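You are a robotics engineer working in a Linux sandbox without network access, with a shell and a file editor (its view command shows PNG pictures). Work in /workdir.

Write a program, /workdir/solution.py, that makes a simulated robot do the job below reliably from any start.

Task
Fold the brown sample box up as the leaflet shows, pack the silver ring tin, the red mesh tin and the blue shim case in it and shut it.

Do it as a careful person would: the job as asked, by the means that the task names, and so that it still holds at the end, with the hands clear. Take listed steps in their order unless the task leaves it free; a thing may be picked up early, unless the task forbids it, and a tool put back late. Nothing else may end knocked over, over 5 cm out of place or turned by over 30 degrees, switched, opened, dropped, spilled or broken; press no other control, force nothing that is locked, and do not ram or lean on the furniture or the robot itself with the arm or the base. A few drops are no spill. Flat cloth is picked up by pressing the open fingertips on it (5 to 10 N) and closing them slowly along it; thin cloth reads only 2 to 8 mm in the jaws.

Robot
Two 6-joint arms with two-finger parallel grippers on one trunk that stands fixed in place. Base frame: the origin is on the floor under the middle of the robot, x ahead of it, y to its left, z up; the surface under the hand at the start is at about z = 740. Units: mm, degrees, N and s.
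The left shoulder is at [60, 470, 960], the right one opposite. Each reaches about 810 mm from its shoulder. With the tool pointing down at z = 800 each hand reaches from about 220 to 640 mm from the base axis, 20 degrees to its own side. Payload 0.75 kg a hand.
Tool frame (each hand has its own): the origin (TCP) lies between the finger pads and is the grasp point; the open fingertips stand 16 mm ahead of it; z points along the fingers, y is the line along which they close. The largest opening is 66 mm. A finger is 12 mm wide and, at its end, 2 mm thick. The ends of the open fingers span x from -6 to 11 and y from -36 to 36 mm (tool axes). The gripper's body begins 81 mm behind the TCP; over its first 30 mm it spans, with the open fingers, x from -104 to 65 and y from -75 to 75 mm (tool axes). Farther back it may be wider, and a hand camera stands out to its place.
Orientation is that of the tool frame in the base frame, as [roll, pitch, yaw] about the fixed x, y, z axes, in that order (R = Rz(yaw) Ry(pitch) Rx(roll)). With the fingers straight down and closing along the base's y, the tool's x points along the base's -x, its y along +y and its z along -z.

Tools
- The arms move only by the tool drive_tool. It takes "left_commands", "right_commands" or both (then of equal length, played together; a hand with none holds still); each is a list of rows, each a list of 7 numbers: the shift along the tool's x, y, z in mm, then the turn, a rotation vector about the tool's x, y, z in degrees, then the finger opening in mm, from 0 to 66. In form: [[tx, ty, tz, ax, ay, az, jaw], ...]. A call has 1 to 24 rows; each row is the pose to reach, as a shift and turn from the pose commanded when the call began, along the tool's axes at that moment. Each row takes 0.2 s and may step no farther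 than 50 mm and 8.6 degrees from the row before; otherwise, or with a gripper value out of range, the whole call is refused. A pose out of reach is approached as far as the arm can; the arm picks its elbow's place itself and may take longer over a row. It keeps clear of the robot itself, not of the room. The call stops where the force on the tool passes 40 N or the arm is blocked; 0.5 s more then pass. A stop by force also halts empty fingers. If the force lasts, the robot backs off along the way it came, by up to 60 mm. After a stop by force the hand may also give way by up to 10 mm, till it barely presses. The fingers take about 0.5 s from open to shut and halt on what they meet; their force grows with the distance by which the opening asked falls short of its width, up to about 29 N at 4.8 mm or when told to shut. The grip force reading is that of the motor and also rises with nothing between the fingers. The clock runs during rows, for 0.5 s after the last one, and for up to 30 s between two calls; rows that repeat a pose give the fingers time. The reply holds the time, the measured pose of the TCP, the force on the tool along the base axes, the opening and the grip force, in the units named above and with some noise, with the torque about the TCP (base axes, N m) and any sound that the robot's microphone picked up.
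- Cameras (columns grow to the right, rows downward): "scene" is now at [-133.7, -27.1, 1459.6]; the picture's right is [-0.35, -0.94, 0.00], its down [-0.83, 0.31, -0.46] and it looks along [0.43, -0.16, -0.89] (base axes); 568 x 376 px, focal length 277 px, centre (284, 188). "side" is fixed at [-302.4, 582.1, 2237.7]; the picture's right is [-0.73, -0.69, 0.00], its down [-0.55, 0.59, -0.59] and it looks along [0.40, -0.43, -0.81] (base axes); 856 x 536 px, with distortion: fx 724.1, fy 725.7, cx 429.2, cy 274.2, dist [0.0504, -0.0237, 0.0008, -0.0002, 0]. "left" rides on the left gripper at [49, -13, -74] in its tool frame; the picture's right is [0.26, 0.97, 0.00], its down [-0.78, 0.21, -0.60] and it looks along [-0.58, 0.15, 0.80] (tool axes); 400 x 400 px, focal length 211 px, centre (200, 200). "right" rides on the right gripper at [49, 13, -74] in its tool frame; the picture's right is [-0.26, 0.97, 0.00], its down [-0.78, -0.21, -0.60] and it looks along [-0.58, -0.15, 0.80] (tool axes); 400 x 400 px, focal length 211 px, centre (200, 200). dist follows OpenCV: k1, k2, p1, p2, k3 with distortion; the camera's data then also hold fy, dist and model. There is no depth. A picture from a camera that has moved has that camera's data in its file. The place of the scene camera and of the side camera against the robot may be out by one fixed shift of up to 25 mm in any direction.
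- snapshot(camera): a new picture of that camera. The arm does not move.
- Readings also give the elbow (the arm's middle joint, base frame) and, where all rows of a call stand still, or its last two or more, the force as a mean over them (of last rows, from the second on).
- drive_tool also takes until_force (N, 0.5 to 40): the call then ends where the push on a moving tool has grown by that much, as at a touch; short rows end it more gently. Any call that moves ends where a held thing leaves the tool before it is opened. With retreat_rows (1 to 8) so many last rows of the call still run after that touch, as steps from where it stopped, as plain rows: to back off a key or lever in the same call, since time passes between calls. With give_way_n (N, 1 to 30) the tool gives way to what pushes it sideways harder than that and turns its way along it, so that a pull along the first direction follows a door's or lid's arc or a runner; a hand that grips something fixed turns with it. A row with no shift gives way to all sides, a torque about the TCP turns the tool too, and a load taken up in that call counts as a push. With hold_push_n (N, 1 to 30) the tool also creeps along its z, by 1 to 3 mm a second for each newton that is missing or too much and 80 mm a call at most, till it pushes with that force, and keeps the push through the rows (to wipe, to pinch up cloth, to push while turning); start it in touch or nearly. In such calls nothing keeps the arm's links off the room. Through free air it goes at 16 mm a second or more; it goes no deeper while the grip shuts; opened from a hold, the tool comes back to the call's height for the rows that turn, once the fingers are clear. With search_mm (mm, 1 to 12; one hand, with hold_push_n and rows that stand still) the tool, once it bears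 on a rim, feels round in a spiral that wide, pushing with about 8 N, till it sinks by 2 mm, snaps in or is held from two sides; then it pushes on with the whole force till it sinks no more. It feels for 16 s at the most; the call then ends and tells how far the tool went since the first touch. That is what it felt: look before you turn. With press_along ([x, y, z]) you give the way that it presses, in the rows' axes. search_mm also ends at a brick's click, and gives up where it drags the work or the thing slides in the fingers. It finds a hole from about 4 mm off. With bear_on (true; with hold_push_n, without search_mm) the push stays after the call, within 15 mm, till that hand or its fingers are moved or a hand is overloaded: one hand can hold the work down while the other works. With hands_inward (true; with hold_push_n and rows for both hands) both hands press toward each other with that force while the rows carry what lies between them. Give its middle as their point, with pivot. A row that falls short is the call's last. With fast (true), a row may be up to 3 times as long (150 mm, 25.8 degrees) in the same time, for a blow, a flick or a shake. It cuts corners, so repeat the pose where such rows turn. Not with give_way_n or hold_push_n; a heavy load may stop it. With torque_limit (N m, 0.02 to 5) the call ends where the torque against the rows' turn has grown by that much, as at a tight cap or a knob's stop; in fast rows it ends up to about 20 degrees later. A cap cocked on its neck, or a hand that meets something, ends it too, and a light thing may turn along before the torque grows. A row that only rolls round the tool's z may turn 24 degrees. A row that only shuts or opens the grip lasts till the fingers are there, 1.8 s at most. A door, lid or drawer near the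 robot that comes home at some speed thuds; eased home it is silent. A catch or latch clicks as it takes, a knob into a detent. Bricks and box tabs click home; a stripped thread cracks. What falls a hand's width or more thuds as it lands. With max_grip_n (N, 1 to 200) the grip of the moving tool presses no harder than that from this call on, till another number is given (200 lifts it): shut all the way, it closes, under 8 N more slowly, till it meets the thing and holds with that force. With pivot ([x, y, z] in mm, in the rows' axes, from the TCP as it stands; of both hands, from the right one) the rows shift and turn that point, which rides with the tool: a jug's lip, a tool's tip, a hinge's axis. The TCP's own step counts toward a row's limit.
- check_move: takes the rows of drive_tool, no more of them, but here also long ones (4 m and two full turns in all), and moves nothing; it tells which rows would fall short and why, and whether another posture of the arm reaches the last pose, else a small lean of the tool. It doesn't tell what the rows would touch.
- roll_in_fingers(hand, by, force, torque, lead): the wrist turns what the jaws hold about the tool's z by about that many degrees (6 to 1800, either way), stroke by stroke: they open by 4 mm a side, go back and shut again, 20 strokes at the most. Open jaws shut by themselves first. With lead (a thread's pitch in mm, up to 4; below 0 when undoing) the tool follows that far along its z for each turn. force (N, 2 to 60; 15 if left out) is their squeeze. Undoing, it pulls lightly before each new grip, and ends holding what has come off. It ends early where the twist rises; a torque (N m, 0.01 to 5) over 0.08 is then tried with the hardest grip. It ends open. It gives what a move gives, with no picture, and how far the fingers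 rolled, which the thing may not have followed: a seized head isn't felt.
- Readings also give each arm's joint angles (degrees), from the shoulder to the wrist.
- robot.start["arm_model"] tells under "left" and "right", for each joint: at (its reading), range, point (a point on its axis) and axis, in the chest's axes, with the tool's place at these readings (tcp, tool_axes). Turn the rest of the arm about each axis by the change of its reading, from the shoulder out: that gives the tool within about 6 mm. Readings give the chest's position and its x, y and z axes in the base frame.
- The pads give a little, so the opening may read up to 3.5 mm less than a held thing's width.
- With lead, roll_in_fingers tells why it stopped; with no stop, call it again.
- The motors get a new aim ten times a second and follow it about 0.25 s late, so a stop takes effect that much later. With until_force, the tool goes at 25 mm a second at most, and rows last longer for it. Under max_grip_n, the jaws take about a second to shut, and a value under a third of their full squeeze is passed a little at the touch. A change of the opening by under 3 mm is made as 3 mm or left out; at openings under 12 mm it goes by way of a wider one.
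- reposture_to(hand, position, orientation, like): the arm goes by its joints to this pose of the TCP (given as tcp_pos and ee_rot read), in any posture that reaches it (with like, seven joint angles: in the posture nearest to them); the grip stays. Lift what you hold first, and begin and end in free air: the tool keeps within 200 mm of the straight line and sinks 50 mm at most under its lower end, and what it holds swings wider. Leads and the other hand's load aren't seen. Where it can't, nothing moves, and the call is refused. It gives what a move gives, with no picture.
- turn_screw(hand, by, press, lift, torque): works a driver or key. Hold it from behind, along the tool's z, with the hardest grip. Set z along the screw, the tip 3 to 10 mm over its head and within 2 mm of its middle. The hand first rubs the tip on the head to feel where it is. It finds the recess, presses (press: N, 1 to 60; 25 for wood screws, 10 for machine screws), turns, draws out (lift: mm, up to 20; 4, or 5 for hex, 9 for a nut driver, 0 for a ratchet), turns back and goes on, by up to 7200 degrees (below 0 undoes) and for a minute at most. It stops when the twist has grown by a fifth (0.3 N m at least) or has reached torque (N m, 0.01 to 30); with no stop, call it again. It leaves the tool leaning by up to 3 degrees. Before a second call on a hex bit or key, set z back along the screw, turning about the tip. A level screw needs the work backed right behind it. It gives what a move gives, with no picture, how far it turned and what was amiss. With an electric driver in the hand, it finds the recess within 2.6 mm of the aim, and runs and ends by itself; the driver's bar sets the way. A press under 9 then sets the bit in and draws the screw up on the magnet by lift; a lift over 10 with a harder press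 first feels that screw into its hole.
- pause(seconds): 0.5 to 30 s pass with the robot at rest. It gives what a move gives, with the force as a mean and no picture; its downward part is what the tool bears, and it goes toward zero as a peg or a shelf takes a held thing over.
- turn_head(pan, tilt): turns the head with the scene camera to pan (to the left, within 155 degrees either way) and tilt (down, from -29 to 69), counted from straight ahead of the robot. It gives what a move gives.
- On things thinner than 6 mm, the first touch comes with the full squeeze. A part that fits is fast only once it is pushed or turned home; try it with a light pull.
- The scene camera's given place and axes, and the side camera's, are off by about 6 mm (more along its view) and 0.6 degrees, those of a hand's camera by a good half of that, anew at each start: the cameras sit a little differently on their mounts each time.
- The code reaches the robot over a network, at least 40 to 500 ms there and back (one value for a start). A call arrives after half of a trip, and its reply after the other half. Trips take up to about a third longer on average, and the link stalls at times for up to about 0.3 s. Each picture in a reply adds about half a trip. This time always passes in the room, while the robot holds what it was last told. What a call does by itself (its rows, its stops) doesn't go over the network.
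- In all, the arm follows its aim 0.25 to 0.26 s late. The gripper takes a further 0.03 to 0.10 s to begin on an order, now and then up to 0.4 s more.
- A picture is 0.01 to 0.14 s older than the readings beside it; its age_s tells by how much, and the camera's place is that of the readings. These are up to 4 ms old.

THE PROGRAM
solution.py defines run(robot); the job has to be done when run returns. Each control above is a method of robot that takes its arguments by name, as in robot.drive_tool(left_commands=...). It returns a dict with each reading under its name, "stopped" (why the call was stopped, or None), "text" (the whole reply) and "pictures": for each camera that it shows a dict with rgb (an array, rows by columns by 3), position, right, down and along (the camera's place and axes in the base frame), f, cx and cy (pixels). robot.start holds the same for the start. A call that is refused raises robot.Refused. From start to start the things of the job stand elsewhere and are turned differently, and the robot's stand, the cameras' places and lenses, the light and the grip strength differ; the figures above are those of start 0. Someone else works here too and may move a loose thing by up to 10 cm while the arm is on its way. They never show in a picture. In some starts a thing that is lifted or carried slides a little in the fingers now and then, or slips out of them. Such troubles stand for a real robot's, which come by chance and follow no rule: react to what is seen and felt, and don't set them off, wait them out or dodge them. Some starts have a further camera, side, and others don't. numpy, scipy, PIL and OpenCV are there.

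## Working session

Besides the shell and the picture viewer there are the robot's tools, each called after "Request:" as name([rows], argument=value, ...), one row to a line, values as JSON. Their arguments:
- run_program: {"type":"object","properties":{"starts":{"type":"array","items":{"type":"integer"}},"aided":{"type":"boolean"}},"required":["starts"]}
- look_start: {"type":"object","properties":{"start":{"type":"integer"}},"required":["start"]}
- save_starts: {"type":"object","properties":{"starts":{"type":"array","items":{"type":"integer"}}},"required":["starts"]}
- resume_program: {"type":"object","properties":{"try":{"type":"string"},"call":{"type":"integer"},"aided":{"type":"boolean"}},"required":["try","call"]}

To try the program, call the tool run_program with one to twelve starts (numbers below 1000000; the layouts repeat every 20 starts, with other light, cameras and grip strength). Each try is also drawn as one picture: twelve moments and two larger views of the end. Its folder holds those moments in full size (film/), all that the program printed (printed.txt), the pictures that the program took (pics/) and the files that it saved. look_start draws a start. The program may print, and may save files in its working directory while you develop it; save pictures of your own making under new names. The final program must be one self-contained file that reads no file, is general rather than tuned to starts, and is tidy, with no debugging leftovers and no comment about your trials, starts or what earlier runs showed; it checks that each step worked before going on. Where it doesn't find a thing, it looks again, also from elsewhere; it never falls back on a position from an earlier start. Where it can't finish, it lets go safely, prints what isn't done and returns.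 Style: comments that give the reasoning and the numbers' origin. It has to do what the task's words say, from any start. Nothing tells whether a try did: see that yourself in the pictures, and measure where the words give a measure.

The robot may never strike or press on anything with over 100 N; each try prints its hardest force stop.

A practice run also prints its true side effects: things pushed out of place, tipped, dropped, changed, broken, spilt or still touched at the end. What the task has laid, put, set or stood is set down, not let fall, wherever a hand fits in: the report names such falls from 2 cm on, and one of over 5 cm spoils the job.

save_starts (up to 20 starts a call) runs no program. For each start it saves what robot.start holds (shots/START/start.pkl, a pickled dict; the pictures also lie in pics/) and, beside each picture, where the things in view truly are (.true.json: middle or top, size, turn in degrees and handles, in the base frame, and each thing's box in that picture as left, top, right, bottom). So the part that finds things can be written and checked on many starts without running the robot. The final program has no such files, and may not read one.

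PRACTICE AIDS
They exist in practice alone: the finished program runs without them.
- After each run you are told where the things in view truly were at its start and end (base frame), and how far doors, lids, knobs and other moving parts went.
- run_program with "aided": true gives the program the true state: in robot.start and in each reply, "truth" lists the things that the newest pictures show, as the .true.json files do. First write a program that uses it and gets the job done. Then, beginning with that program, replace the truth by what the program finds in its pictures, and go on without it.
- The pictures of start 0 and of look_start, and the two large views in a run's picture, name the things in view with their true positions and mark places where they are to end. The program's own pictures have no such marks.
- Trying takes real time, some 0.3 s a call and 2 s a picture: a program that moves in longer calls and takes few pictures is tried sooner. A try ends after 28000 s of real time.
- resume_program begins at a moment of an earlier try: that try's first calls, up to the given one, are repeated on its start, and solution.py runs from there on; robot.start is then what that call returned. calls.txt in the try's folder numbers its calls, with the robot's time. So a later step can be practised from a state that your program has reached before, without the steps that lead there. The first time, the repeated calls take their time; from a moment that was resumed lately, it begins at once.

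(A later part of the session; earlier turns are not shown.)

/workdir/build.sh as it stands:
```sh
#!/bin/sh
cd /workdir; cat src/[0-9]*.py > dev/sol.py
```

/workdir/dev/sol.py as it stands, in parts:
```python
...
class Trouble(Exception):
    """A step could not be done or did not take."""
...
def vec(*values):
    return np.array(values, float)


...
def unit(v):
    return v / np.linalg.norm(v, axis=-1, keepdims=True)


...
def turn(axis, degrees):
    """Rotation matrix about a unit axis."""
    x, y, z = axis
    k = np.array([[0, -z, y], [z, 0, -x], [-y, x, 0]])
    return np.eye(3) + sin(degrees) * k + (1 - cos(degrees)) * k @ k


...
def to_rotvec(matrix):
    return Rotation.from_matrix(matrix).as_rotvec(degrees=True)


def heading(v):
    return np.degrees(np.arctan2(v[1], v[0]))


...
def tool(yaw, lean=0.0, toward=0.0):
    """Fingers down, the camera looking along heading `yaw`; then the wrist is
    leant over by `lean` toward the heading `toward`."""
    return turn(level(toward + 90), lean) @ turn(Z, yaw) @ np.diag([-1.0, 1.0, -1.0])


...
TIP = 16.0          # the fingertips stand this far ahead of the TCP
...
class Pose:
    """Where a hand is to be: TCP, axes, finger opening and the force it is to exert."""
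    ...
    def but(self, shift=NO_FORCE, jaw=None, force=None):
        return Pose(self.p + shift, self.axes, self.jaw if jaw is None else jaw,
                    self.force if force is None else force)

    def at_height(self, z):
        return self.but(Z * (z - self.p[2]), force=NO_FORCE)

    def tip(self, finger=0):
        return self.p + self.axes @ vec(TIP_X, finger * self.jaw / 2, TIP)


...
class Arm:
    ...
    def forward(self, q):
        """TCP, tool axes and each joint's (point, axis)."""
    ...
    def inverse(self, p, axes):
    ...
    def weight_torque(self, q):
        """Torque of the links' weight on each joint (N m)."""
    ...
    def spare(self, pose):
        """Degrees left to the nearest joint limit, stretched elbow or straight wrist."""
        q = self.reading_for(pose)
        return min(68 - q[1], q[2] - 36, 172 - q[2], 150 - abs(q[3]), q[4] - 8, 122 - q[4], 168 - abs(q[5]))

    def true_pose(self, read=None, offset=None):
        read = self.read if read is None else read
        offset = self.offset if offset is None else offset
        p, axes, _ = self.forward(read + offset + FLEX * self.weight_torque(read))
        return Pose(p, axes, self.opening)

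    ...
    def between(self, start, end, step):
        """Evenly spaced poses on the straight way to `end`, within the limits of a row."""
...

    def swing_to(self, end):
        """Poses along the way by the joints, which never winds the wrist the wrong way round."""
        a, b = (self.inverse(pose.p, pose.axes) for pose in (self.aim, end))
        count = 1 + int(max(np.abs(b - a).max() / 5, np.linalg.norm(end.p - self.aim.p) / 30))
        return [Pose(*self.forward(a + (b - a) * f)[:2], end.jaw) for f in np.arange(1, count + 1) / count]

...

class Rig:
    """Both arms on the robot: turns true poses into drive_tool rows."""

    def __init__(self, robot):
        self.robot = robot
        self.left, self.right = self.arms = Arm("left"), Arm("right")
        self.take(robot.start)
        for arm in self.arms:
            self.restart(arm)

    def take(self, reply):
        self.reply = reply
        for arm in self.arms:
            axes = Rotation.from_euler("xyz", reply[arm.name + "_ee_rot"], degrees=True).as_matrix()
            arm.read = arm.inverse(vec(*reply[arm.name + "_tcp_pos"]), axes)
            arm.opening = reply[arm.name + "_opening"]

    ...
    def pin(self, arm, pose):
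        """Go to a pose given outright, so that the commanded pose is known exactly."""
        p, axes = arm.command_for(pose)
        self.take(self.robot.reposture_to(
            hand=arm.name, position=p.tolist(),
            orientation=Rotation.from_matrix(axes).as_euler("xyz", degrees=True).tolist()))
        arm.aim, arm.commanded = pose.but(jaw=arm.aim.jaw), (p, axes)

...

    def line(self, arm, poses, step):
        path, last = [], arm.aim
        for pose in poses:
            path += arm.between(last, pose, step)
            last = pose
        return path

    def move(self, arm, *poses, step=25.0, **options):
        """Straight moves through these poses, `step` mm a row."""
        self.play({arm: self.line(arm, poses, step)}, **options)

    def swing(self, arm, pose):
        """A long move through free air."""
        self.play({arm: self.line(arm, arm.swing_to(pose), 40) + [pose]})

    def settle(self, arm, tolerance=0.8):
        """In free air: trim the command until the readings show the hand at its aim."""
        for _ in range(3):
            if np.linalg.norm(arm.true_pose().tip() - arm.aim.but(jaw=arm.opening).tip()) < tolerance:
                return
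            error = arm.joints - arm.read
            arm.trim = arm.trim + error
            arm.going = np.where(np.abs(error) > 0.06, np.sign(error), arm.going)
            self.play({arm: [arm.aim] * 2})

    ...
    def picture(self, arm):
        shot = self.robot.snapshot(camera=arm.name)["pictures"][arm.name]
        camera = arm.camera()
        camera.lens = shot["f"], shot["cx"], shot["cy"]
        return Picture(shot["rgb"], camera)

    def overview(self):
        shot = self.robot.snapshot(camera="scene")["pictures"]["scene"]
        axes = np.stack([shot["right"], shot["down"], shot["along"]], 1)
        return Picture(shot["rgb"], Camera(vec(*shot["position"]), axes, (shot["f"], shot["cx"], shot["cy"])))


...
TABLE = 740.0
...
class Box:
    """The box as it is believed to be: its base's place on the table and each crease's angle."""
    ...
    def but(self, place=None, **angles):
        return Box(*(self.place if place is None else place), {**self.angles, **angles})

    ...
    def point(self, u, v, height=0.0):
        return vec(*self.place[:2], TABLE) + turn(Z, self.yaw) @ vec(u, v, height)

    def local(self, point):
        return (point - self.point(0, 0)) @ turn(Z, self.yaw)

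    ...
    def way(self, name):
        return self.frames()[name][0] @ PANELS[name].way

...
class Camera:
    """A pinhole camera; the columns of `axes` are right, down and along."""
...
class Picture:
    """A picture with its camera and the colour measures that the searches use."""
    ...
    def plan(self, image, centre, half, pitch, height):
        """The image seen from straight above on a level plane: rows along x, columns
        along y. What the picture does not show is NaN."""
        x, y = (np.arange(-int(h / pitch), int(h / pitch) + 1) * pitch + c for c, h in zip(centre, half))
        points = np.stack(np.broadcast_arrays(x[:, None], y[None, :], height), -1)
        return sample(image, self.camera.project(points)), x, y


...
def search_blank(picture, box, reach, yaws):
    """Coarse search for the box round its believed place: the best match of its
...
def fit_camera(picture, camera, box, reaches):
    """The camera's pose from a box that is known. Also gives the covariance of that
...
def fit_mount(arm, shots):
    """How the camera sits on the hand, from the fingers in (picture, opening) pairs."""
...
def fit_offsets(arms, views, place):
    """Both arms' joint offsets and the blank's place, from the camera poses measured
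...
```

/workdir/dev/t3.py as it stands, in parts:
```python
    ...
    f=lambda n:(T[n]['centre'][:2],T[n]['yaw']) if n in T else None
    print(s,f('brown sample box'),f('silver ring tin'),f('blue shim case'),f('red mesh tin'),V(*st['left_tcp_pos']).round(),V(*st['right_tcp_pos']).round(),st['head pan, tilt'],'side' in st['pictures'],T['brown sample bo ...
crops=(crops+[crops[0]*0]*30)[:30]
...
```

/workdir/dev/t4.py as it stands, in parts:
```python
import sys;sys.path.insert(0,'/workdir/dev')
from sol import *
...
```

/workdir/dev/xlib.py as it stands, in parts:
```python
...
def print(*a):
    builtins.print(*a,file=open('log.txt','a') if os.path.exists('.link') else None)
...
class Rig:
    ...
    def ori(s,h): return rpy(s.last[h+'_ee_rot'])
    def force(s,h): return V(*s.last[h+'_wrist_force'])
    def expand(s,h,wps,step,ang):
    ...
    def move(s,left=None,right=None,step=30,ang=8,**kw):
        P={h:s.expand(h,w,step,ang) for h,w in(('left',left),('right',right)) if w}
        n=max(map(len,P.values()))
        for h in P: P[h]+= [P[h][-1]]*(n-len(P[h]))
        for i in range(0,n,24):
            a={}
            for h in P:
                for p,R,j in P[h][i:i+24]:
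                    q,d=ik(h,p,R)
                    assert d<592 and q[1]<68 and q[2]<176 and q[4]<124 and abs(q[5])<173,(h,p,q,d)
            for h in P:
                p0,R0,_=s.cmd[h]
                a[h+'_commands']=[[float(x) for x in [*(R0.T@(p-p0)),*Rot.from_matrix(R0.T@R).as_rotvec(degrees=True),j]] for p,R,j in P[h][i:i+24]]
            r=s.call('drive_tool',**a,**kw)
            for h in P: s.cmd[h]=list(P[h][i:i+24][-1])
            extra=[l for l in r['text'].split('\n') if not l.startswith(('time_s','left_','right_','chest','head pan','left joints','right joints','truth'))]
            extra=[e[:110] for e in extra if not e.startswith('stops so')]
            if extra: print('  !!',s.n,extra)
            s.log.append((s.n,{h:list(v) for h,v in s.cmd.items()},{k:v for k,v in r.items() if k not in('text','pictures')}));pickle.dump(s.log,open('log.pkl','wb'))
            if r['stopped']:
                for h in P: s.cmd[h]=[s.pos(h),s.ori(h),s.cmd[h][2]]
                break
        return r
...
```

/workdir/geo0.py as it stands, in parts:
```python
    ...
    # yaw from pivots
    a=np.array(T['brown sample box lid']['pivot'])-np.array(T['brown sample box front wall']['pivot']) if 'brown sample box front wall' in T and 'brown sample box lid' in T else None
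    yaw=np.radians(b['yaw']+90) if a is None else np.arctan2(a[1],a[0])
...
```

```bash
cd /workdir; cat > src/60_job.py <<'E'
# ---------------------------------------------------------------- the job

CRUISE = TABLE + 130        # TCP height that clears the box's walls and the items


class Job:
    def __init__(self, robot):
        self.rig = Rig(robot)
        self.left, self.right = self.rig.arms
        self.box = None

    # ---- getting about

    def other(self, arm):
        return self.left if arm is self.right else self.right

    @staticmethod
    def home(arm):
        """Beside the work, out of the other hand's and the head camera's way."""
        return Pose(vec(290, 250, 930), tool(-45)) if arm.side > 0 else Pose(vec(265, -340, 930), tool(30))

    def travel(self, arm, pose, height=CRUISE, step=25.0):
        """Up, across and down to a pose."""
        rig = self.rig
        path = rig.line(arm, [arm.aim.at_height(height)], 25) if arm.aim.p[2] < height else []
        over = pose.at_height(max(height, pose.p[2]))
        start = path[-1] if path else arm.aim
        path += rig.line(arm, arm.swing(start, over), 40, start) + arm.between(over, pose, step)
        rig.play({arm: path + [pose]})

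    def go_home(self, arm):
        self.travel(arm, self.home(arm))

    @staticmethod
    def viewpoint(arm, target, axes, distance):
        """Pose from which the target shows in the half of the picture that the fingers leave free."""
        camera = arm.camera(Pose(np.zeros(3), axes))
        return Pose(target - camera.position - distance * unit(camera.axes @ vec(0, -0.4, 1)), axes)

    # ---- finding the blank and calibrating on it

    def get_ready(self):
        for arm in self.rig.arms:
            self.rig.pin(arm, arm.aim.but(10 * Z))
            self.travel(arm, self.home(arm))
        self.rig.take(self.rig.robot.turn_head(pan=-8, tilt=56))

    def spot_blank(self):
        place, match = search_blank(self.rig.overview(), Box(350, -120, 0), 220, np.arange(-75, 76, 3))
        if match < 0.5:
            raise Trouble("the flat box is not to be seen")
        return place

    def calibration_views(self, arm):
        """Varied views of the blank, the first from high up, that the arm can take."""
        s, middle = arm.side, self.box.point(45, 0)
        toward = heading(arm.shoulder - middle)
        views = []
        for yaw, lean, u, distance in ((90, 10, 45, 310), (60, 30, 100, 230), (10, 25, 20, 230), (120, 20, 0, 220),
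                                       (35, 0, -20, 250), (90, 35, -40, 180), (80, 15, 130, 200), (-15, 10, 0, 210)):
            for more in (0, 8, 16, 24):
                pose = self.viewpoint(arm, self.box.point(u, 30 * s), tool(-s * yaw, lean + more, toward), distance)
                if arm.spare(pose) > 4 and clear_of_room(arm, pose, 25):
                    views.append(pose)
                    break
        return views

    def calibrate(self):
        rig = self.rig
        first = self.spot_blank()
        self.box, views = Box(*first), []
        for arm in (self.right, self.left):
            poses = self.calibration_views(arm)
            self.travel(arm, poses[0])
            shots = [(rig.picture(arm), arm.opening)]
            rig.move(arm, *[poses[0].but(jaw=34)] * 3)
            arm.mount = fit_mount(arm, shots + [(rig.picture(arm), arm.opening)])
            for pose in poses:
                self.travel(arm, pose, height=0)
                picture = rig.picture(arm)
                place, reaches = self.box.place, (12, 7, 4, 3)
                if sum(view[0] is arm for view in views) < 2:
                    place, _ = search_blank(picture, self.box, 75, self.box.yaw + np.arange(-15, 16, 3))
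                    reaches = (20,) + reaches
                camera, covariance, agreeing = fit_camera(picture, picture.camera, self.box.but(place), reaches)
                if agreeing > 60:
                    views.append((arm, arm.read, place, camera, covariance))
                    self.box.place, misfit = fit_offsets(rig.arms, views, first)
                note("view", arm.name, agreeing, camera.position - picture.camera.position, self.box.place)
            self.go_home(arm)
            note(arm.name, arm.offset, arm.mount, misfit)
        self.views = views


E
python3 - <<'E'
p='/workdir/src/20_arm.py';s=open(p).read()
s=s.replace('''    def swing_to(self, end):''','''    def swing(self, start, end):''').replace("for pose in (self.aim, end))","for pose in (start, end))").replace("np.linalg.norm(end.p - self.aim.p) / 30","np.linalg.norm(end.p - start.p) / 30")
s=s.replace('''    def line(self, arm, poses, step):
        path, last = [], arm.aim
''','''    @staticmethod
    def line(arm, poses, step, start=None):
        path, last = [], start or arm.aim
''')
a=s.index('    def swing(self, arm, pose):');b=s.index('    def settle(')
s=s[:a]+s[b:]
s=s.replace('''class Rig:
''','''def hand_points(pose):
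    """Points round the fingers and the gripper's body (the task's figures)."""
    points = [(x, s * (pose.jaw / 2 + y), z) for s in (1, -1)
              for x, y, z in ((-2, 0, TIP), (9, 0, TIP), (-2, 2, TIP), (9, 2, TIP), (-14, 14, -20), (16, 17, -20),
                              (-28, 25, -60), (25, 30, -60))]
    points += [(x, y, z) for z in (-81, -125) for x, y in ((-104, -25), (-104, 25), (-30, -75), (-30, 75),
                                                           (30, -75), (30, 75), (65, -30), (65, 30))]
    return pose.p + np.array(points) @ pose.axes.T


def clear_of_room(arm, pose, margin):
    """Whether the hand and forearm keep off the robot's own overhanging base plate, the
    wall behind the bench and the corner of the bench where the leaflet leans."""
    links = arm.forward(arm.inverse(pose.p, pose.axes))[2]
    forearm = np.linspace(links[2][0], links[3][0], 6)
    x, y, z = np.vstack([hand_points(pose), forearm + 35 * X, forearm - 35 * Y]).T
    plate = (x < 190 + margin) & (z < 845 + margin)
    leaflet = (y < -305 + margin) & (x > 410 - margin + 0.3 * (z - TABLE)) & (z < 1005 + margin)
    return not (plate | leaflet | (x > 740 - margin)).any()


class Rig:
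''')
open(p,'w').write(s)
E
cat > dev/harness.py <<'E'
"""dev harness: logs calls, saves pictures with beliefs and truth, checkpoints"""
import sys,os,pickle,time,traceback,builtins
sys.path.insert(0,'/workdir/dev')
import numpy as np, sol
from sol import *
np.set_printoptions(precision=1,suppress=True,linewidth=220)
NAMES={'left side':'left side','right side':'right side','left front ear':'left front ear','right front ear':'right front ear','left back ear':'left back ear','right back ear':'right back ear','front wall':'front','wall top':'top','inner wall':'inner','back wall':'back','lid':'lid','left lid wing':'left wing','right lid wing':'right wing','tuck flap':'flap','lid flap':'flap','flap':'flap'}
S={}
def note(*a):
    a=[round(float(x),2) if isinstance(x,(float,np.floating)) else x for x in a]
    builtins.print(f"[{S['P'].n}]" if 'P' in S else '',*a,file=open('log.txt','a'))
sol.note=note
class Proxy:
    def __init__(s,robot,n=0,T=None):
        s.r=robot;s.n=n;s.start=robot.start;s.Refused=robot.Refused;s.T=T or {};s.age={};s.eat(robot.start);s.last=robot.start;s.tag=''
    def eat(s,r):
        for t in r.get('truth',[]) or []: k=t['name'].replace('brown sample box ','');k=NAMES.get(k,k);s.T[k]=t;s.age[k]=s.n
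    def __getattr__(s,name):
        f=getattr(s.r,name)
        def call(**kw):
            r=f(**kw);s.n+=1;s.eat(r)
            if name=='snapshot':
                j=S['job'];c=kw['camera'];arm={'left':j.left,'right':j.right}.get(c)
                pickle.dump(dict(cam=c,shot=r['pictures'][c],camera=arm and arm.camera(),read=arm and arm.read,opening=arm and arm.opening,hands=[a.true_pose() for a in j.rig.arms],box=j.box,T=s.T,age=s.age,n=s.n,tag=sys._getframe(2).f_code.co_name+'<'+sys._getframe(3).f_code.co_name),open(f'snap{s.n:04d}.pkl','wb'))
            else:
                if 'left_tcp_pos' in r: s.last=r
                extra=[l[:150] for l in r.get('text','').split('\n') if l and not l.startswith(('time_s','left_','right_','chest','head pan','left joints','right joints','truth','stops so'))]
                if extra and name!='check_move': note('  !!',name,extra)
                j=S.get('job')
                if j: pickle.dump((s.n,name,[(a.joints,a.going,a.trim,a.commanded,a.aim) for a in j.rig.arms],{k:v for k,v in r.items() if k not in('text','pictures','truth')},s.T),open('calls.pkl','ab'))
            return r
        return call
def truth_angles(): return {k:t['now'] for k,t in S['P'].T.items() if 'now' in t}
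def ang():
    P=S['P'];b=P.T.get('brown sample box')
    if not b: return ''
    short=lambda n:''.join(w[0] for w in n.split()) if ' ' in n else n
    return f"T{[int(c) for c in b['centre']]} {b['yaw']+90:.0f} t{b['tilt']} "+' '.join(f"{short(k)}={t['now']:.0f}"+('' if P.age.get(k)==P.n else '?') for k,t in sorted(P.T.items()) if 'now' in t and abs(t['now'])>1.5)
def show(arm,*tag):
    j=S['job'];R=turn(Z,j.box.yaw);p=arm.true_pose()
    note(*tag,arm.name[0],'tip',j.box.local(p.tip()),'err',(p.tip()-arm.aim.but(jaw=arm.opening).tip())@R,'F',vec(*j.rig.reply[arm.name+'_wrist_force'])@R,'jaw',arm.opening,ang())
sol.show=show;sol.ang=ang;sol.truth_angles=truth_angles;sol.S=S
def save(name):
    j=S['job'];P=S['P'];r=j.rig.robot;j.rig.robot=None
    pickle.dump((j,P.n,P.T),open(f'state_{name}.pkl','wb'));j.rig.robot=r;note('=== saved',name,'call',P.n,'t',P.last['time_s'],ang())
def play(robot,stages,state=None):
    if state:
        j,n,T=pickle.load(open(state,'rb'));P=S['P']=Proxy(robot,n,T);j.rig.robot=P
    else:
        P=S['P']=Proxy(robot);j=Job(P)
    S['job']=j
    try:
        for st in stages:
            if callable(st): st(j);save(st.__name__)
            else: eval('j.'+st+('' if '(' in st else '()'),{**vars(sol),'j':j});save(''.join(c for c in st if c.isalnum() or c=='_'))
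    except Exception: note(traceback.format_exc()[-900:]);note(ang())
E
./build.sh; cat > solution.py <<'E'
import sys; sys.path.insert(0,'/workdir/dev')
from harness import *
def closeups(j):
    T=S['P'].T
    for name,arm in(('silver ring tin',j.left),('blue shim case',j.left),('red mesh tin',j.right)):
        if name not in T: continue
        p=vec(*T[name]['centre'])
        for d in(200,150):
            for lean in(0,10,20,30):
                pose=j.viewpoint(arm,p,tool(-arm.side*80,lean,heading(arm.shoulder-p)),d)
                if arm.spare(pose)>3 and clear_of_room(arm,pose,10): j.travel(arm,pose,height=0);j.rig.picture(arm);break
    j.go_home(j.left);j.go_home(j.right)
def plate(j):
    arm=j.right;j.travel(arm,Pose(vec(330,-120,900),tool(90)))
    p0,R0=arm.commanded
    for z in(760,775,790,805,820):
        rows=[[*(R0.T@(vec(x,-120,z)-p0)).tolist(),0,0,0,66] for x in range(310,190,-10)]
        r=j.rig.robot.check_move(right_commands=rows);note(z,r['text'][:600])
def run(robot): play(robot,['get_ready','calibrate',closeups,plate])
E
```

```text
(no output)
```

Request:
run_program(starts=[0,6,15], aided=true)

```text
start 0: the program ran to its end; ended at 129 s after 65 calls; force stops 0; side effects: none; picture: runs/013_start0/film.png
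truly, at the start (base frame, mm): brown sample box middle [336.0, -141.0, 741.0], turned -76.0 degrees; silver ring tin middle [269.0, 116.0, 749.0], turned -93.0 degrees; brown sample box inside top [338.0, -141.0, 743.0], turned -76.0 degrees; red mesh tin middle [301.0, -361.0, 749.0], turned -104.0 degrees; blue shim case middle [430.0, 79.0, 749.0], turned -66.0 degrees; brown sample box left back ear middle [398.0, -10.0, 741.0], turned to 0.0 degrees (shut 90.0, open 0.0); brown sample box left side middle [310.0, -31.0, 741.0], turned to 0.0 degrees (shut 90.0, open 0.0); brown sample box left lid wing middle [486.0, 1.0, 741.0], turned to 0.0 degrees (shut 90.0, open 0.0); brown sample box left front ear middle [220.0, -53.0, 741.0], turned to -0.0 degrees (shut 90.0, open 0.0); brown sample box back wall middle [425.0, -120.0, 741.0], turned to -0.0 degrees (shut 90.0, open 0.0); brown sample box right side middle [363.0, -251.0, 741.0], turned to 0.0 degrees (shut 90.0, open 0.0); brown sample box right back ear middle [450.0, -230.0, 741.0], turned to 0.0 degrees (shut 90.0, open 0.0); brown sample box lid middle [508.0, -100.0, 741.0], turned to -0.0 degrees (shut 90.0, open 0.0); brown sample box right front ear middle [272.0, -273.0, 741.0], turned to -0.0 degrees (shut 90.0, open 0.0); brown sample box front wall middle [248.0, -162.0, 741.0], turned to -0.0 degrees (shut 90.0, open 0.0); brown sample box wall top middle [224.0, -168.0, 741.0], turned to -0.0 degrees (shut 90.0, open 0.0)
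truly, at the end (base frame, mm): brown sample box middle [336.0, -141.0, 741.0], turned -76.0 degrees; silver ring tin middle [269.0, 116.0, 749.0], turned -93.0 degrees; brown sample box inside top [338.0, -141.0, 743.0], turned -76.0 degrees; red mesh tin middle [301.0, -361.0, 749.0], turned -104.0 degrees; blue shim case middle [430.0, 79.0, 749.0], turned -66.0 degrees; brown sample box left side middle [310.0, -31.0, 741.0], turned to 0.0 degrees (shut 90.0, open 0.0); brown sample box front wall middle [248.0, -162.0, 741.0], turned to -0.0 degrees (shut 90.0, open 0.0); brown sample box back wall middle [425.0, -120.0, 741.0], turned to -0.0 degrees (shut 90.0, open 0.0); brown sample box wall top middle [224.0, -168.0, 741.0], turned to -0.0 degrees (shut 90.0, open 0.0); brown sample box left front ear middle [220.0, -53.0, 741.0], turned to -0.0 degrees (shut 90.0, open 0.0); brown sample box left back ear middle [398.0, -10.0, 741.0], turned to 0.0 degrees (shut 90.0, open 0.0); brown sample box right side middle [363.0, -251.0, 741.0], turned to 0.0 degrees (shut 90.0, open 0.0); brown sample box inner wall middle [200.0, -174.0, 741.0], turned to 0.0 degrees (shut 90.0, open 0.0); brown sample box right front ear middle [272.0, -273.0, 741.0], turned to -0.0 degrees (shut 90.0, open 0.0); brown sample box right back ear middle [450.0, -230.0, 741.0], turned to 0.0 degrees (shut 90.0, open 0.0); brown sample box lid middle [508.0, -100.0, 741.0], turned to -0.0 degrees (shut 90.0, open 0.0)
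truly, parts that move: brown sample box left back ear turns from 90 (shut) to 0 (open) degrees: 0 at the start, 0 to 0 on the way, 0 at the end; brown sample box left side turns from 90 (shut) to 0 (open) degrees: 0 at the start, 0 to 0 on the way, 0 at the end; brown sample box left lid wing turns from 90 (shut) to 0 (open) degrees: 0 at the start, 0 to 0 on the way, 0 at the end; brown sample box left front ear turns from 90 (shut) to 0 (open) degrees: -0 at the start, -0 to -0 on the way, -0 at the end; brown sample box back wall turns from 90 (shut) to 0 (open) degrees: -0 at the start, -0 to -0 on the way, -0 at the end; brown sample box right side turns from 90 (shut) to 0 (open) degrees: 0 at the start, 0 to 0 on the way, 0 at the end; brown sample box right back ear turns from 90 (shut) to 0 (open) degrees: 0 at the start, 0 to 0 on the way, 0 at the end; brown sample box lid turns from 90 (shut) to 0 (open) degrees: -0 at the start, -0 to -0 on the way, -0 at the end

start 6: the program ran to its end; ended at 114 s after 68 calls; force stops 0; side effects: none; picture: runs/013_start6/film.png
truly, at the start (base frame, mm): brown sample box middle [398.0, -152.0, 741.0], turned -55.0 degrees; silver ring tin middle [312.0, 103.0, 749.0], turned -67.0 degrees; brown sample box inside top [399.0, -151.0, 743.0], turned -55.0 degrees; red mesh tin middle [282.0, -371.0, 749.0], turned -97.0 degrees; blue shim case middle [445.0, 102.0, 749.0], turned -91.0 degrees; brown sample box right front ear middle [386.0, -297.0, 741.0], turned to -0.0 degrees (shut 90.0, open 0.0); brown sample box right side middle [462.0, -244.0, 741.0], turned to 0.0 degrees (shut 90.0, open 0.0); sample box leaflet middle [548.0, -525.0, 873.0], turned -87.0 degrees; brown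 sample box front wall middle [323.0, -204.0, 741.0], turned to -0.0 degrees (shut 90.0, open 0.0); brown sample box wall top middle [303.0, -218.0, 741.0], turned to -0.0 degrees (shut 90.0, open 0.0); brown sample box inner wall middle [283.0, -232.0, 741.0], turned to 0.0 degrees (shut 90.0, open 0.0); brown sample box right back ear middle [536.0, -192.0, 741.0], turned to 0.0 degrees (shut 90.0, open 0.0); brown sample box left side middle [333.0, -59.0, 741.0], turned to 0.0 degrees (shut 90.0, open 0.0); brown sample box left back ear middle [407.0, -7.0, 741.0], turned to 0.0 degrees (shut 90.0, open 0.0); brown sample box back wall middle [472.0, -100.0, 741.0], turned to -0.0 degrees (shut 90.0, open 0.0); brown sample box left front ear middle [257.0, -112.0, 741.0], turned to -0.0 degrees (shut 90.0, open 0.0)
truly, at the end (base frame, mm): brown sample box middle [398.0, -152.0, 741.0], turned -55.0 degrees; silver ring tin middle [312.0, 103.0, 749.0], turned -67.0 degrees; brown sample box inside top [399.0, -151.0, 743.0], turned -55.0 degrees; red mesh tin middle [282.0, -371.0, 749.0], turned -97.0 degrees; blue shim case middle [445.0, 102.0, 749.0], turned -91.0 degrees; brown sample box left side middle [333.0, -59.0, 741.0], turned to 0.0 degrees (shut 90.0, open 0.0); brown sample box left front ear middle [257.0, -112.0, 741.0], turned to -0.0 degrees (shut 90.0, open 0.0); brown sample box front wall middle [323.0, -204.0, 741.0], turned to -0.0 degrees (shut 90.0, open 0.0); brown sample box wall top middle [303.0, -218.0, 741.0], turned to -0.0 degrees (shut 90.0, open 0.0); brown sample box inner wall middle [283.0, -232.0, 741.0], turned to 0.0 degrees (shut 90.0, open 0.0); brown sample box left back ear middle [407.0, -7.0, 741.0], turned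 to 0.0 degrees (shut 90.0, open 0.0); brown sample box back wall middle [472.0, -100.0, 741.0], turned to -0.0 degrees (shut 90.0, open 0.0); brown sample box right side middle [462.0, -244.0, 741.0], turned to 0.0 degrees (shut 90.0, open 0.0); brown sample box right front ear middle [386.0, -297.0, 741.0], turned to -0.0 degrees (shut 90.0, open 0.0); brown sample box right back ear middle [536.0, -192.0, 741.0], turned to 0.0 degrees (shut 90.0, open 0.0); brown sample box left lid wing middle [485.0, 36.0, 741.0], turned to 0.0 degrees (shut 90.0, open 0.0)
truly, parts that move: brown sample box right front ear turns from 90 (shut) to 0 (open) degrees: -0 at the start, -0 to -0 on the way, -0 at the end; brown sample box right side turns from 90 (shut) to 0 (open) degrees: 0 at the start, 0 to 0 on the way, 0 at the end; brown sample box front wall turns from 90 (shut) to 0 (open) degrees: -0 at the start, -0 to -0 on the way, -0 at the end; brown sample box wall top turns from 90 (shut) to 0 (open) degrees: -0 at the start, -0 to -0 on the way, -0 at the end; brown sample box inner wall turns from 90 (shut) to 0 (open) degrees: 0 at the start, 0 to 0 on the way, 0 at the end; brown sample box right back ear turns from 90 (shut) to 0 (open) degrees: 0 at the start, 0 to 0 on the way, 0 at the end; brown sample box left side turns from 90 (shut) to 0 (open) degrees: 0 at the start, 0 to 0 on the way, 0 at the end; brown sample box left back ear turns from 90 (shut) to 0 (open) degrees: 0 at the start, 0 to 0 on the way, 0 at the end

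start 15: the program ran to its end; ended at 129 s after 60 calls; force stops 0; side effects: none; picture: runs/013_start15/film.png
truly, at the start (base frame, mm): brown sample box middle [394.0, -175.0, 741.0], turned -110.0 degrees; silver ring tin middle [281.0, 9.0, 749.0], turned -98.0 degrees; brown sample box inside top [395.0, -175.0, 743.0], turned -110.0 degrees; red mesh tin middle [260.0, -428.0, 749.0], turned -96.0 degrees; blue shim case middle [504.0, 41.0, 749.0], turned -83.0 degrees; brown sample box left front ear middle [344.0, -37.0, 741.0], turned to -0.0 degrees (shut 90.0, open 0.0); brown sample box left side middle [432.0, -68.0, 741.0], turned to 0.0 degrees (shut 90.0, open 0.0); brown sample box right side middle [355.0, -281.0, 741.0], turned to 0.0 degrees (shut 90.0, open 0.0); brown sample box right back ear middle [440.0, -311.0, 741.0], turned to 0.0 degrees (shut 90.0, open 0.0); brown sample box front wall middle [308.0, -144.0, 741.0], turned to -0.0 degrees (shut 90.0, open 0.0); brown sample box wall top middle [285.0, -135.0, 741.0], turned to -0.0 degrees (shut 90.0, open 0.0); brown sample box inner wall middle [262.0, -127.0, 741.0], turned to 0.0 degrees (shut 90.0, open 0.0); brown sample box left back ear middle [516.0, -99.0, 741.0], turned to 0.0 degrees (shut 90.0, open 0.0); brown sample box right front ear middle [268.0, -250.0, 741.0], turned to -0.0 degrees (shut 90.0, open 0.0); brown sample box right lid wing middle [527.0, -332.0, 741.0], turned to 0.0 degrees (shut 90.0, open 0.0); brown sample box back wall middle [479.0, -205.0, 741.0], turned to -0.0 degrees (shut 90.0, open 0.0)
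truly, at the end (base frame, mm): brown sample box middle [394.0, -175.0, 741.0], turned -110.0 degrees; silver ring tin middle [281.0, 9.0, 749.0], turned -98.0 degrees; brown sample box inside top [395.0, -175.0, 743.0], turned -110.0 degrees; red mesh tin middle [260.0, -428.0, 749.0], turned -96.0 degrees; blue shim case middle [504.0, 41.0, 749.0], turned -83.0 degrees; brown sample box front wall middle [308.0, -144.0, 741.0], turned to -0.0 degrees (shut 90.0, open 0.0); brown sample box wall top middle [285.0, -135.0, 741.0], turned to -0.0 degrees (shut 90.0, open 0.0); brown sample box inner wall middle [262.0, -127.0, 741.0], turned to 0.0 degrees (shut 90.0, open 0.0); brown sample box left front ear middle [344.0, -37.0, 741.0], turned to -0.0 degrees (shut 90.0, open 0.0); brown sample box left side middle [432.0, -68.0, 741.0], turned to 0.0 degrees (shut 90.0, open 0.0); brown sample box right front ear middle [268.0, -250.0, 741.0], turned to -0.0 degrees (shut 90.0, open 0.0); brown sample box right side middle [355.0, -281.0, 741.0], turned to 0.0 degrees (shut 90.0, open 0.0); brown sample box back wall middle [479.0, -205.0, 741.0], turned to -0.0 degrees (shut 90.0, open 0.0); brown sample box left back ear middle [516.0, -99.0, 741.0], turned to 0.0 degrees (shut 90.0, open 0.0); brown sample box right back ear middle [440.0, -311.0, 741.0], turned to 0.0 degrees (shut 90.0, open 0.0); brown sample box lid middle [560.0, -234.0, 741.0], turned to -0.0 degrees (shut 90.0, open 0.0)
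truly, parts that move: brown sample box left front ear turns from 90 (shut) to 0 (open) degrees: -0 at the start, -0 to -0 on the way, -0 at the end; brown sample box left side turns from 90 (shut) to 0 (open) degrees: 0 at the start, 0 to 0 on the way, 0 at the end; brown sample box right side turns from 90 (shut) to 0 (open) degrees: 0 at the start, 0 to 0 on the way, 0 at the end; brown sample box right back ear turns from 90 (shut) to 0 (open) degrees: 0 at the start, 0 to 0 on the way, 0 at the end; brown sample box front wall turns from 90 (shut) to 0 (open) degrees: -0 at the start, -0 to -0 on the way, -0 at the end; brown sample box wall top turns from 90 (shut) to 0 (open) degrees: -0 at the start, -0 to -0 on the way, -0 at the end; brown sample box inner wall turns from 90 (shut) to 0 (open) degrees: 0 at the start, 0 to 0 on the way, 0 at the end; brown sample box left back ear turns from 90 (shut) to 0 (open) degrees: 0 at the start, 0 to 0 on the way, 0 at the end
```

```bash
cd /workdir
cat runs/013_start0/log.txt; for s in 6 15; do grep -v "^\[.*\] [78][0-9][0-9] " runs/013_start$s/log.txt | head -24; done
```

```text
[5] === saved get_ready call 5 t 10.4 T[336, -141, 741] 14 t0 
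[12] view right 142 [-38.1  -8.8   3.9] [ 350.2 -145.5   11.7]
[14] view right 116 [-4.1  3.3  0.4] [ 349.2 -147.1   12.9]
[16] view right 131 [ 0.1 -0.4 -0.2] [ 346.4 -149.2   12.9]
[18] view right 94 [ 0.6 -0.5 -0.4] [ 346.3 -149.2   12.8]
[20] view right 140 [-1.1  0.5  0.3] [ 346.5 -149.1   12.8]
[22] view right 85 [-0.7  1.   1.6] [ 344.3 -151.3   12.9]
[24] view right 119 [-0.3  1.  -0.2] [ 344.5 -151.1   12.9]
[25] right [-0.6 -1.2  0.9 -1.8 -2.7 -1.4] [ 3.   2.3 -2.5  0.   0.1  0. ] [1.1 0.5 1.3 0.6 0.9 1.1 1. ]
[31] view left 174 [ 5.3 30.8  8.7] [ 337.6 -145.2   14.1]
[33] view left 123 [-0.1 -3.2 -0.5] [ 339.3 -145.8   13.8]
[35] view left 139 [ 0.4 -0.9  0.8] [ 339.7 -145.6   13.8]
[37] view left 110 [ 1.8 -0.   0.8] [ 339.4 -145.2   13.8]
[39] view left 161 [ 0.3 -0.3  1. ] [ 339.2 -144.6   13.9]
[41] view left 91 [-0.9 -2.6  1.9] [ 338.1 -143.1   14.1]
[44] view left 130 [ 0.9 -0.5  0.6] [ 338.2 -142.5   14.1]
[45] left [ 1.  -0.9 -0.2 -2.2 -0.1  0.6] [-1.2 -1.1  2.  -0.1  0.1  0.1] [1.  0.6 1.6 0.6 0.7 1.6 1.  0.7 0.9 0.9 0.6 0.5 1.  0.8]
[45] === saved calibrate call 45 t 97.1 T[336, -141, 741] 14 t0 
[59] === saved closeups call 59 t 122.7 T[336, -141, 741] 14 t0 
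[61] 760 right hand would fall short: row 8, 9, 10, 11, 12 (row 8: the arm would meet the robot's body; short by 9.0 mm and 0.0 degrees; no clear posture reaches the last pose from here)
[62] 775 right hand would fall short: row 9, 10, 11, 12 (row 9: the arm would meet the robot's body; short by 8.0 mm and 0.0 degrees; no clear posture reaches the last pose from here)
[63] 790 right hand would fall short: row 9, 10, 11, 12 (row 9: the arm would meet the robot's body; short by 6.0 mm and 0.0 degrees; no clear posture reaches the last pose from here)
[64] 805 right hand would fall short: row 10, 11, 12 (row 10: the arm would meet the robot's body; short by 12.0 mm and 0.0 degrees; no clear posture reaches the last pose from here)
[65] 820 right hand would fall short: row 10, 11, 12 (row 10: the arm would meet the robot's body; short by 6.0 mm and 0.0 degrees; no clear posture reaches the last pose from here)
[65] === saved plate call 65 t 127.5 T[336, -141, 741] 14 t0 
[5] === saved get_ready call 5 t 9.2 T[398, -152, 741] 35 t0 
[12] view right 141 [-11.7 -26.2   5.5] [ 398.8 -149.2   34.8]
[14] view right 107 [-1.6  0.5 -0.3] [ 400.3 -149.1   35.1]
[16] view right 124 [-0.9 -0.4 -0.6] [ 399.  -150.6   35.2]
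[19] view right 135 [ 0.2 -0.5 -0.6] [ 398.7 -150.7   35.1]
[21] view right 144 [ 0.9 -0.   0.5] [ 397.6 -151.6   35. ]
[23] view right 89 [-0.9  1.5  2.2] [ 396.1 -153.    35. ]
[25] view right 73 [-0.4  1.5 -1. ] [ 396.2 -152.9   35. ]
[26] right [-0.3 -1.3  0.7  0.9 -0.9 -0.1] [-3.4  1.1 -2.  -0.2 -0.2  0.3] [1.3 1.  0.9 1.1 0.4 1.3 1.1]
[32] view left 198 [0.2 8.3 8.1] [ 396.3 -153.2   34.9]
[34] view left 130 [-0.3 -1.5 -0.4] [ 396.7 -153.8   34.9]
[36] view left 154 [-0.4 -0.9  0.3] [ 396.9 -153.8   34.8]
[38] view left 115 [1.4 0.5 1. ] [ 396.5 -153.2   34.9]
[40] view left 169 [-0.5 -0.3  0.2] [ 396.4 -153.2   34.9]
[42] view left 104 [-0.4  0.9 -1.6] [ 396.5 -153.4   34.9]
[44] view left 105 [ 0.6 -1.7  0.2] [ 395.6 -152.8   35.1]
[47] view left 137 [ 0.6 -1.   1.2] [ 395.5 -152.5   35.1]
[48] left [ 0.6 -0.8 -0.2 -0.9  1.3  1.5] [ 3.4 -0.7 -4.6  0.   0.1 -0.1] [1.3 1.  0.9 1.1 0.4 1.3 1.1 1.  1.1 0.8 1.  1.  1.5 1.4 0.9]
[48] === saved calibrate call 48 t 88.8 T[398, -152, 741] 35 t0 
[62] === saved closeups call 62 t 109.5 T[398, -152, 741] 35 t0 
[68] === saved plate call 68 t 114.1 T[398, -152, 741] 35 t0 
[5] === saved get_ready call 5 t 11.6 T[394, -175, 741] -20 t0 
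[12] view right 204 [-1.6 -1.7  3.5] [ 395.  -176.4  -21.5]
[14] view right 136 [3.6 2.1 0.3] [ 395.1 -176.3  -20.9]
[16] view right 116 [-1.5 -0.1 -0.7] [ 395.7 -176.   -20.9]
[18] view right 157 [ 1.4 -0.2  1.8] [ 391.9 -178.6  -20.8]
[20] view right 131 [-0.4  1.2  0.5] [ 392.1 -178.5  -20.9]
[21] right [-1.  -0.6 -0.1  0.8  1.1 -0.2] [-7.9  3.3  4.2 -0.3  0.   0.4] [1.2 1.4 1.3 0.7 1.3]
[27] view left 175 [-6.  18.1  9.8] [ 388.4 -174.5  -20.2]
[29] view left 142 [-1.3  1.4  1.3] [ 386.7 -173.5  -19.8]
[31] view left 130 [-0.4  0.3  0.8] [ 386.7 -173.8  -19.8]
[33] view left 113 [ 1.   0.1 -0.6] [ 386.5 -173.8  -19.8]
[35] view left 165 [ 0.3 -0.6 -0.3] [ 386.8 -174.   -19.9]
[37] view left 122 [-1.  -0.9 -0.9] [ 386.9 -174.9  -19.9]
[39] view left 125 [ 0.5 -0.1  0.3] [ 386.9 -174.8  -19.9]
[40] left [-0.3 -0.9 -0.4 -0.1  1.1  0.5] [ 3.5 -0.1 -1.1  0.1  0.  -0. ] [1.3 1.6 1.2 0.5 1.4 0.8 0.6 1.2 0.7 0.5 1.4 0.5]
[40] === saved calibrate call 40 t 92.5 T[394, -175, 741] -20 t0 
[54] === saved closeups call 54 t 121.7 T[394, -175, 741] -20 t0 
[60] === saved plate call 60 t 126.6 T[394, -175, 741] -20 t0 
```

```bash
cd /workdir; cat > dev/util.py <<'E'
import sys;sys.path.insert(0,'/workdir/dev')
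from sol import *
import sol,pickle,glob,json,time
np.set_printoptions(precision=2,suppress=True,linewidth=200)
def calls(run):
    f=open(f'{run}/calls.pkl','rb');o=[]
    while True:
        try: o.append(pickle.load(f))
        except EOFError: return o
def snaps(run,tag=''):
    for f in sorted(glob.glob(f'{run}/snap*.pkl')):
        r=pickle.load(open(f,'rb'));r['file']=f
        if tag in r['tag']: yield r
def campic(shot): return Picture(shot['rgb'],Camera(vec(*shot['position']),np.stack([shot["right"], shot["down"], shot["along"]], 1),(shot['f'],shot['cx'],shot['cy'])))
def pic(r): return Picture(r['shot']['rgb'],r['camera']) if r['camera'] else campic(r['shot'])
def state(run,name): return pickle.load(open(f'{run}/state_{name}.pkl','rb'))[0]
def sheet(ims,cols,path='/workdir/pics/m1.png'):
    ims=[np.uint8(np.clip(np.nan_to_num(i),0,255)) for i in ims];ims=[i if i.ndim==3 else np.dstack([i]*3) for i in ims]
    h=max(i.shape[0] for i in ims);w=max(i.shape[1] for i in ims);ims=[np.pad(i,((0,h-i.shape[0]),(0,w-i.shape[1]),(0,0))) for i in ims]
    ims+=[ims[0]*0]*(-len(ims)%cols);cv2.imwrite(path,np.vstack([np.hstack(ims[i:i+cols]) for i in range(0,len(ims),cols)])[...,::-1])
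E
cat > dev/t5.py <<'E'
from util import *
runs=sorted(glob.glob('runs/013*'))
for run in runs:
    C=calls(run);j=state(run,'calibrate')
    for i,arm in enumerate(j.rig.arms):
        A=[];last=None
        for n,name,st,r,T in C:
            q,go,trim,cmd,aim=st[i]
            if name!='drive_tool' or (last is not None and np.allclose(q,last)): continue
            last=q;rd=arm.inverse(vec(*r[arm.name+'_tcp_pos']),Rotation.from_euler('xyz',r[arm.name+'_ee_rot'],degrees=True).as_matrix())
            A.append((rd-q,go,arm.weight_torque(q),np.linalg.norm(arm.forward(rd)[0]-arm.forward(q)[0])))
        e,go,w=[np.array([a[k] for a in A]) for k in range(3)]
        co=np.array([np.linalg.lstsq(np.c_[go[:,k],np.ones(len(e))],e[:,k],rcond=None)[0] for k in range(6)])
        print(run[-7:],arm.name,'lag',-co[:,0],'bias',co[:,1],'rms',e.std(0),'tcp',np.mean([a[3] for a in A]).round(1))
# flex
J=[state(r,'calibrate') for r in runs]
from scipy.optimize import least_squares
def res(z):
    o=[];sol.FLEX=np.r_[0,z[:4],0]
    for k,j in enumerate(J):
        x=z[7+15*k:][:15]
        for arm,read,used,cam,cov in j.views:
            p=arm.true_pose(read,x[:12].reshape(2,6)[j.rig.arms.index(arm)]);m=arm.camera(p,arm.mount+np.r_[z[4:7]*(1,arm.side,1),0,0,0]);back=turn(Z,used[2]-x[14])
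            pos=back@(m.position-vec(*x[12:14],0))+vec(*used[:2],0);W=np.linalg.inv(np.linalg.cholesky(cov+np.diag(vec(.5,.5,.5,.15,.15,.15)**2)))
            o.append(W@np.r_[pos-cam.position,to_rotvec(back@m.axes@cam.axes.T)])
        o.append(x[:12]/np.tile(vec(1.5,1.5,1.5,3,3,3),2))
    return np.r_[np.concatenate(o),z[4:7]/2]
z0=np.r_[.08,.12,.45,0,0,0,0,np.concatenate([np.r_[j.left.offset,j.right.offset,j.box.place] for j in J])]
s=least_squares(res,z0);print((res(z0)**2).sum(),2*s.cost,s.x[:7],np.sqrt(np.diag(np.linalg.inv(s.jac.T@s.jac)))[:7]);print(s.x[7:].reshape(-1,15))
ims=[]
for run in runs:
    for r in snaps(run,'closeups'):
        P=pic(r);d=P.camera.axes@vec(0,-.4,1);c=P.camera.position+d*(758-P.camera.position[2])/d[2]
        ims.append(np.dstack([P.plan(P.rgb[...,k],c[:2],(50,50),.4,758)[0] for k in range(3)])[::-1,::-1])
sheet(ims,6)
E
PYTHONPATH=dev python3 dev/t5.py
```

```text
Traceback (most recent call last):
  File "/workdir/dev/t5.py", line 1, in <module>
    from util import *
  File "/workdir/dev/util.py", line 2, in <module>
    from sol import *
  File "/workdir/dev/sol.py", line 1, in <module>
    import cv2
ModuleNotFoundError: No module named 'cv2'
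```

View /workdir/pics/m1.png

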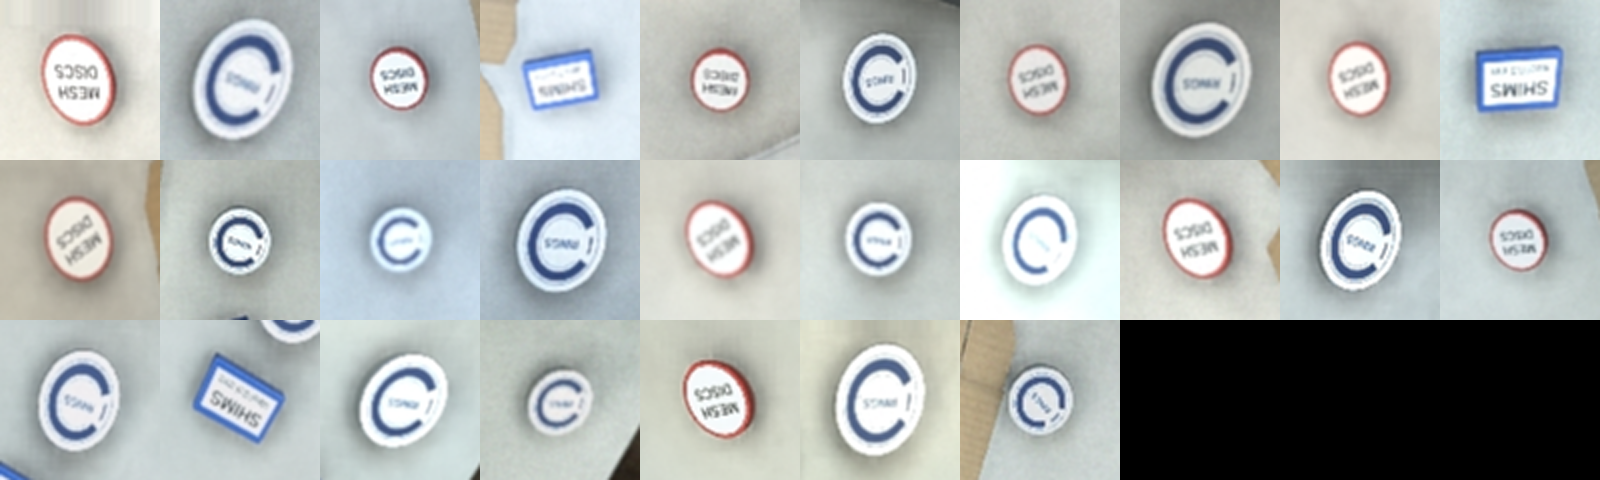

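```bash
cd /workdir; python3 dev/t5.py
```

```text
_start0 left lag [-0.    0.14  0.18 -0.12 -0.11  0.07] bias [-0.07 -0.06  0.09  0.02 -0.08 -0.11] rms [0.14 0.25 0.33 0.17 0.22 0.27] tcp 1.8
_start0 right lag [ 0.07 -0.05  0.02 -0.18  0.01  0.06] bias [ 0.04 -0.03  0.03 -0.11  0.05  0.11] rms [0.13 0.15 0.12 0.16 0.17 0.21] tcp 1.2
start15 left lag [ 0.    0.09 -0.03 -0.23  0.    0.11] bias [-0.02  0.   -0.14  0.06  0.16 -0.01] rms [0.1  0.22 0.44 0.23 0.38 0.25] tcp 2.5
start15 right lag [ 0.03 -0.11 -0.04 -0.19 -0.   -0.04] bias [ 0.09 -0.02  0.03 -0.1  -0.02  0.2 ] rms [0.11 0.16 0.12 0.2  0.17 0.21] tcp 1.1
_start6 left lag [ 0.   -0.07 -0.18 -0.09 -0.13  0.04] bias [ 0.03 -0.15  0.05 -0.02  0.06  0.06] rms [0.14 0.19 0.33 0.13 0.27 0.22] tcp 2.2
_start6 right lag [ 0.03 -0.1  -0.15 -0.13 -0.01 -0.04] bias [-0.09 -0.   -0.11 -0.06  0.13 -0.1 ] rms [0.24 0.21 0.29 0.16 0.33 0.29] tcp 1.9
93.37729137453101 67.53248003595394 [ 0.02 -0.07 -0.72 -0.16  0.17 -0.05 -0.21] [0.02 0.09 0.77 0.24 0.2  0.19 0.75]
[[   1.18   -0.3     0.42   -2.26    0.04    0.72    0.8    -0.24    0.71   -1.8    -2.53   -1.23  339.38 -141.98   14.09]
 [  -0.24   -0.13    0.03   -0.15    1.27    0.55   -0.32   -0.42    0.7     0.84    1.03   -0.43  387.43 -174.9   -19.93]
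 [   0.76   -0.2     0.49   -0.93    1.37    1.58   -0.25   -0.51    0.77    0.95   -0.69   -0.26  397.23 -151.46   35.18]]
```

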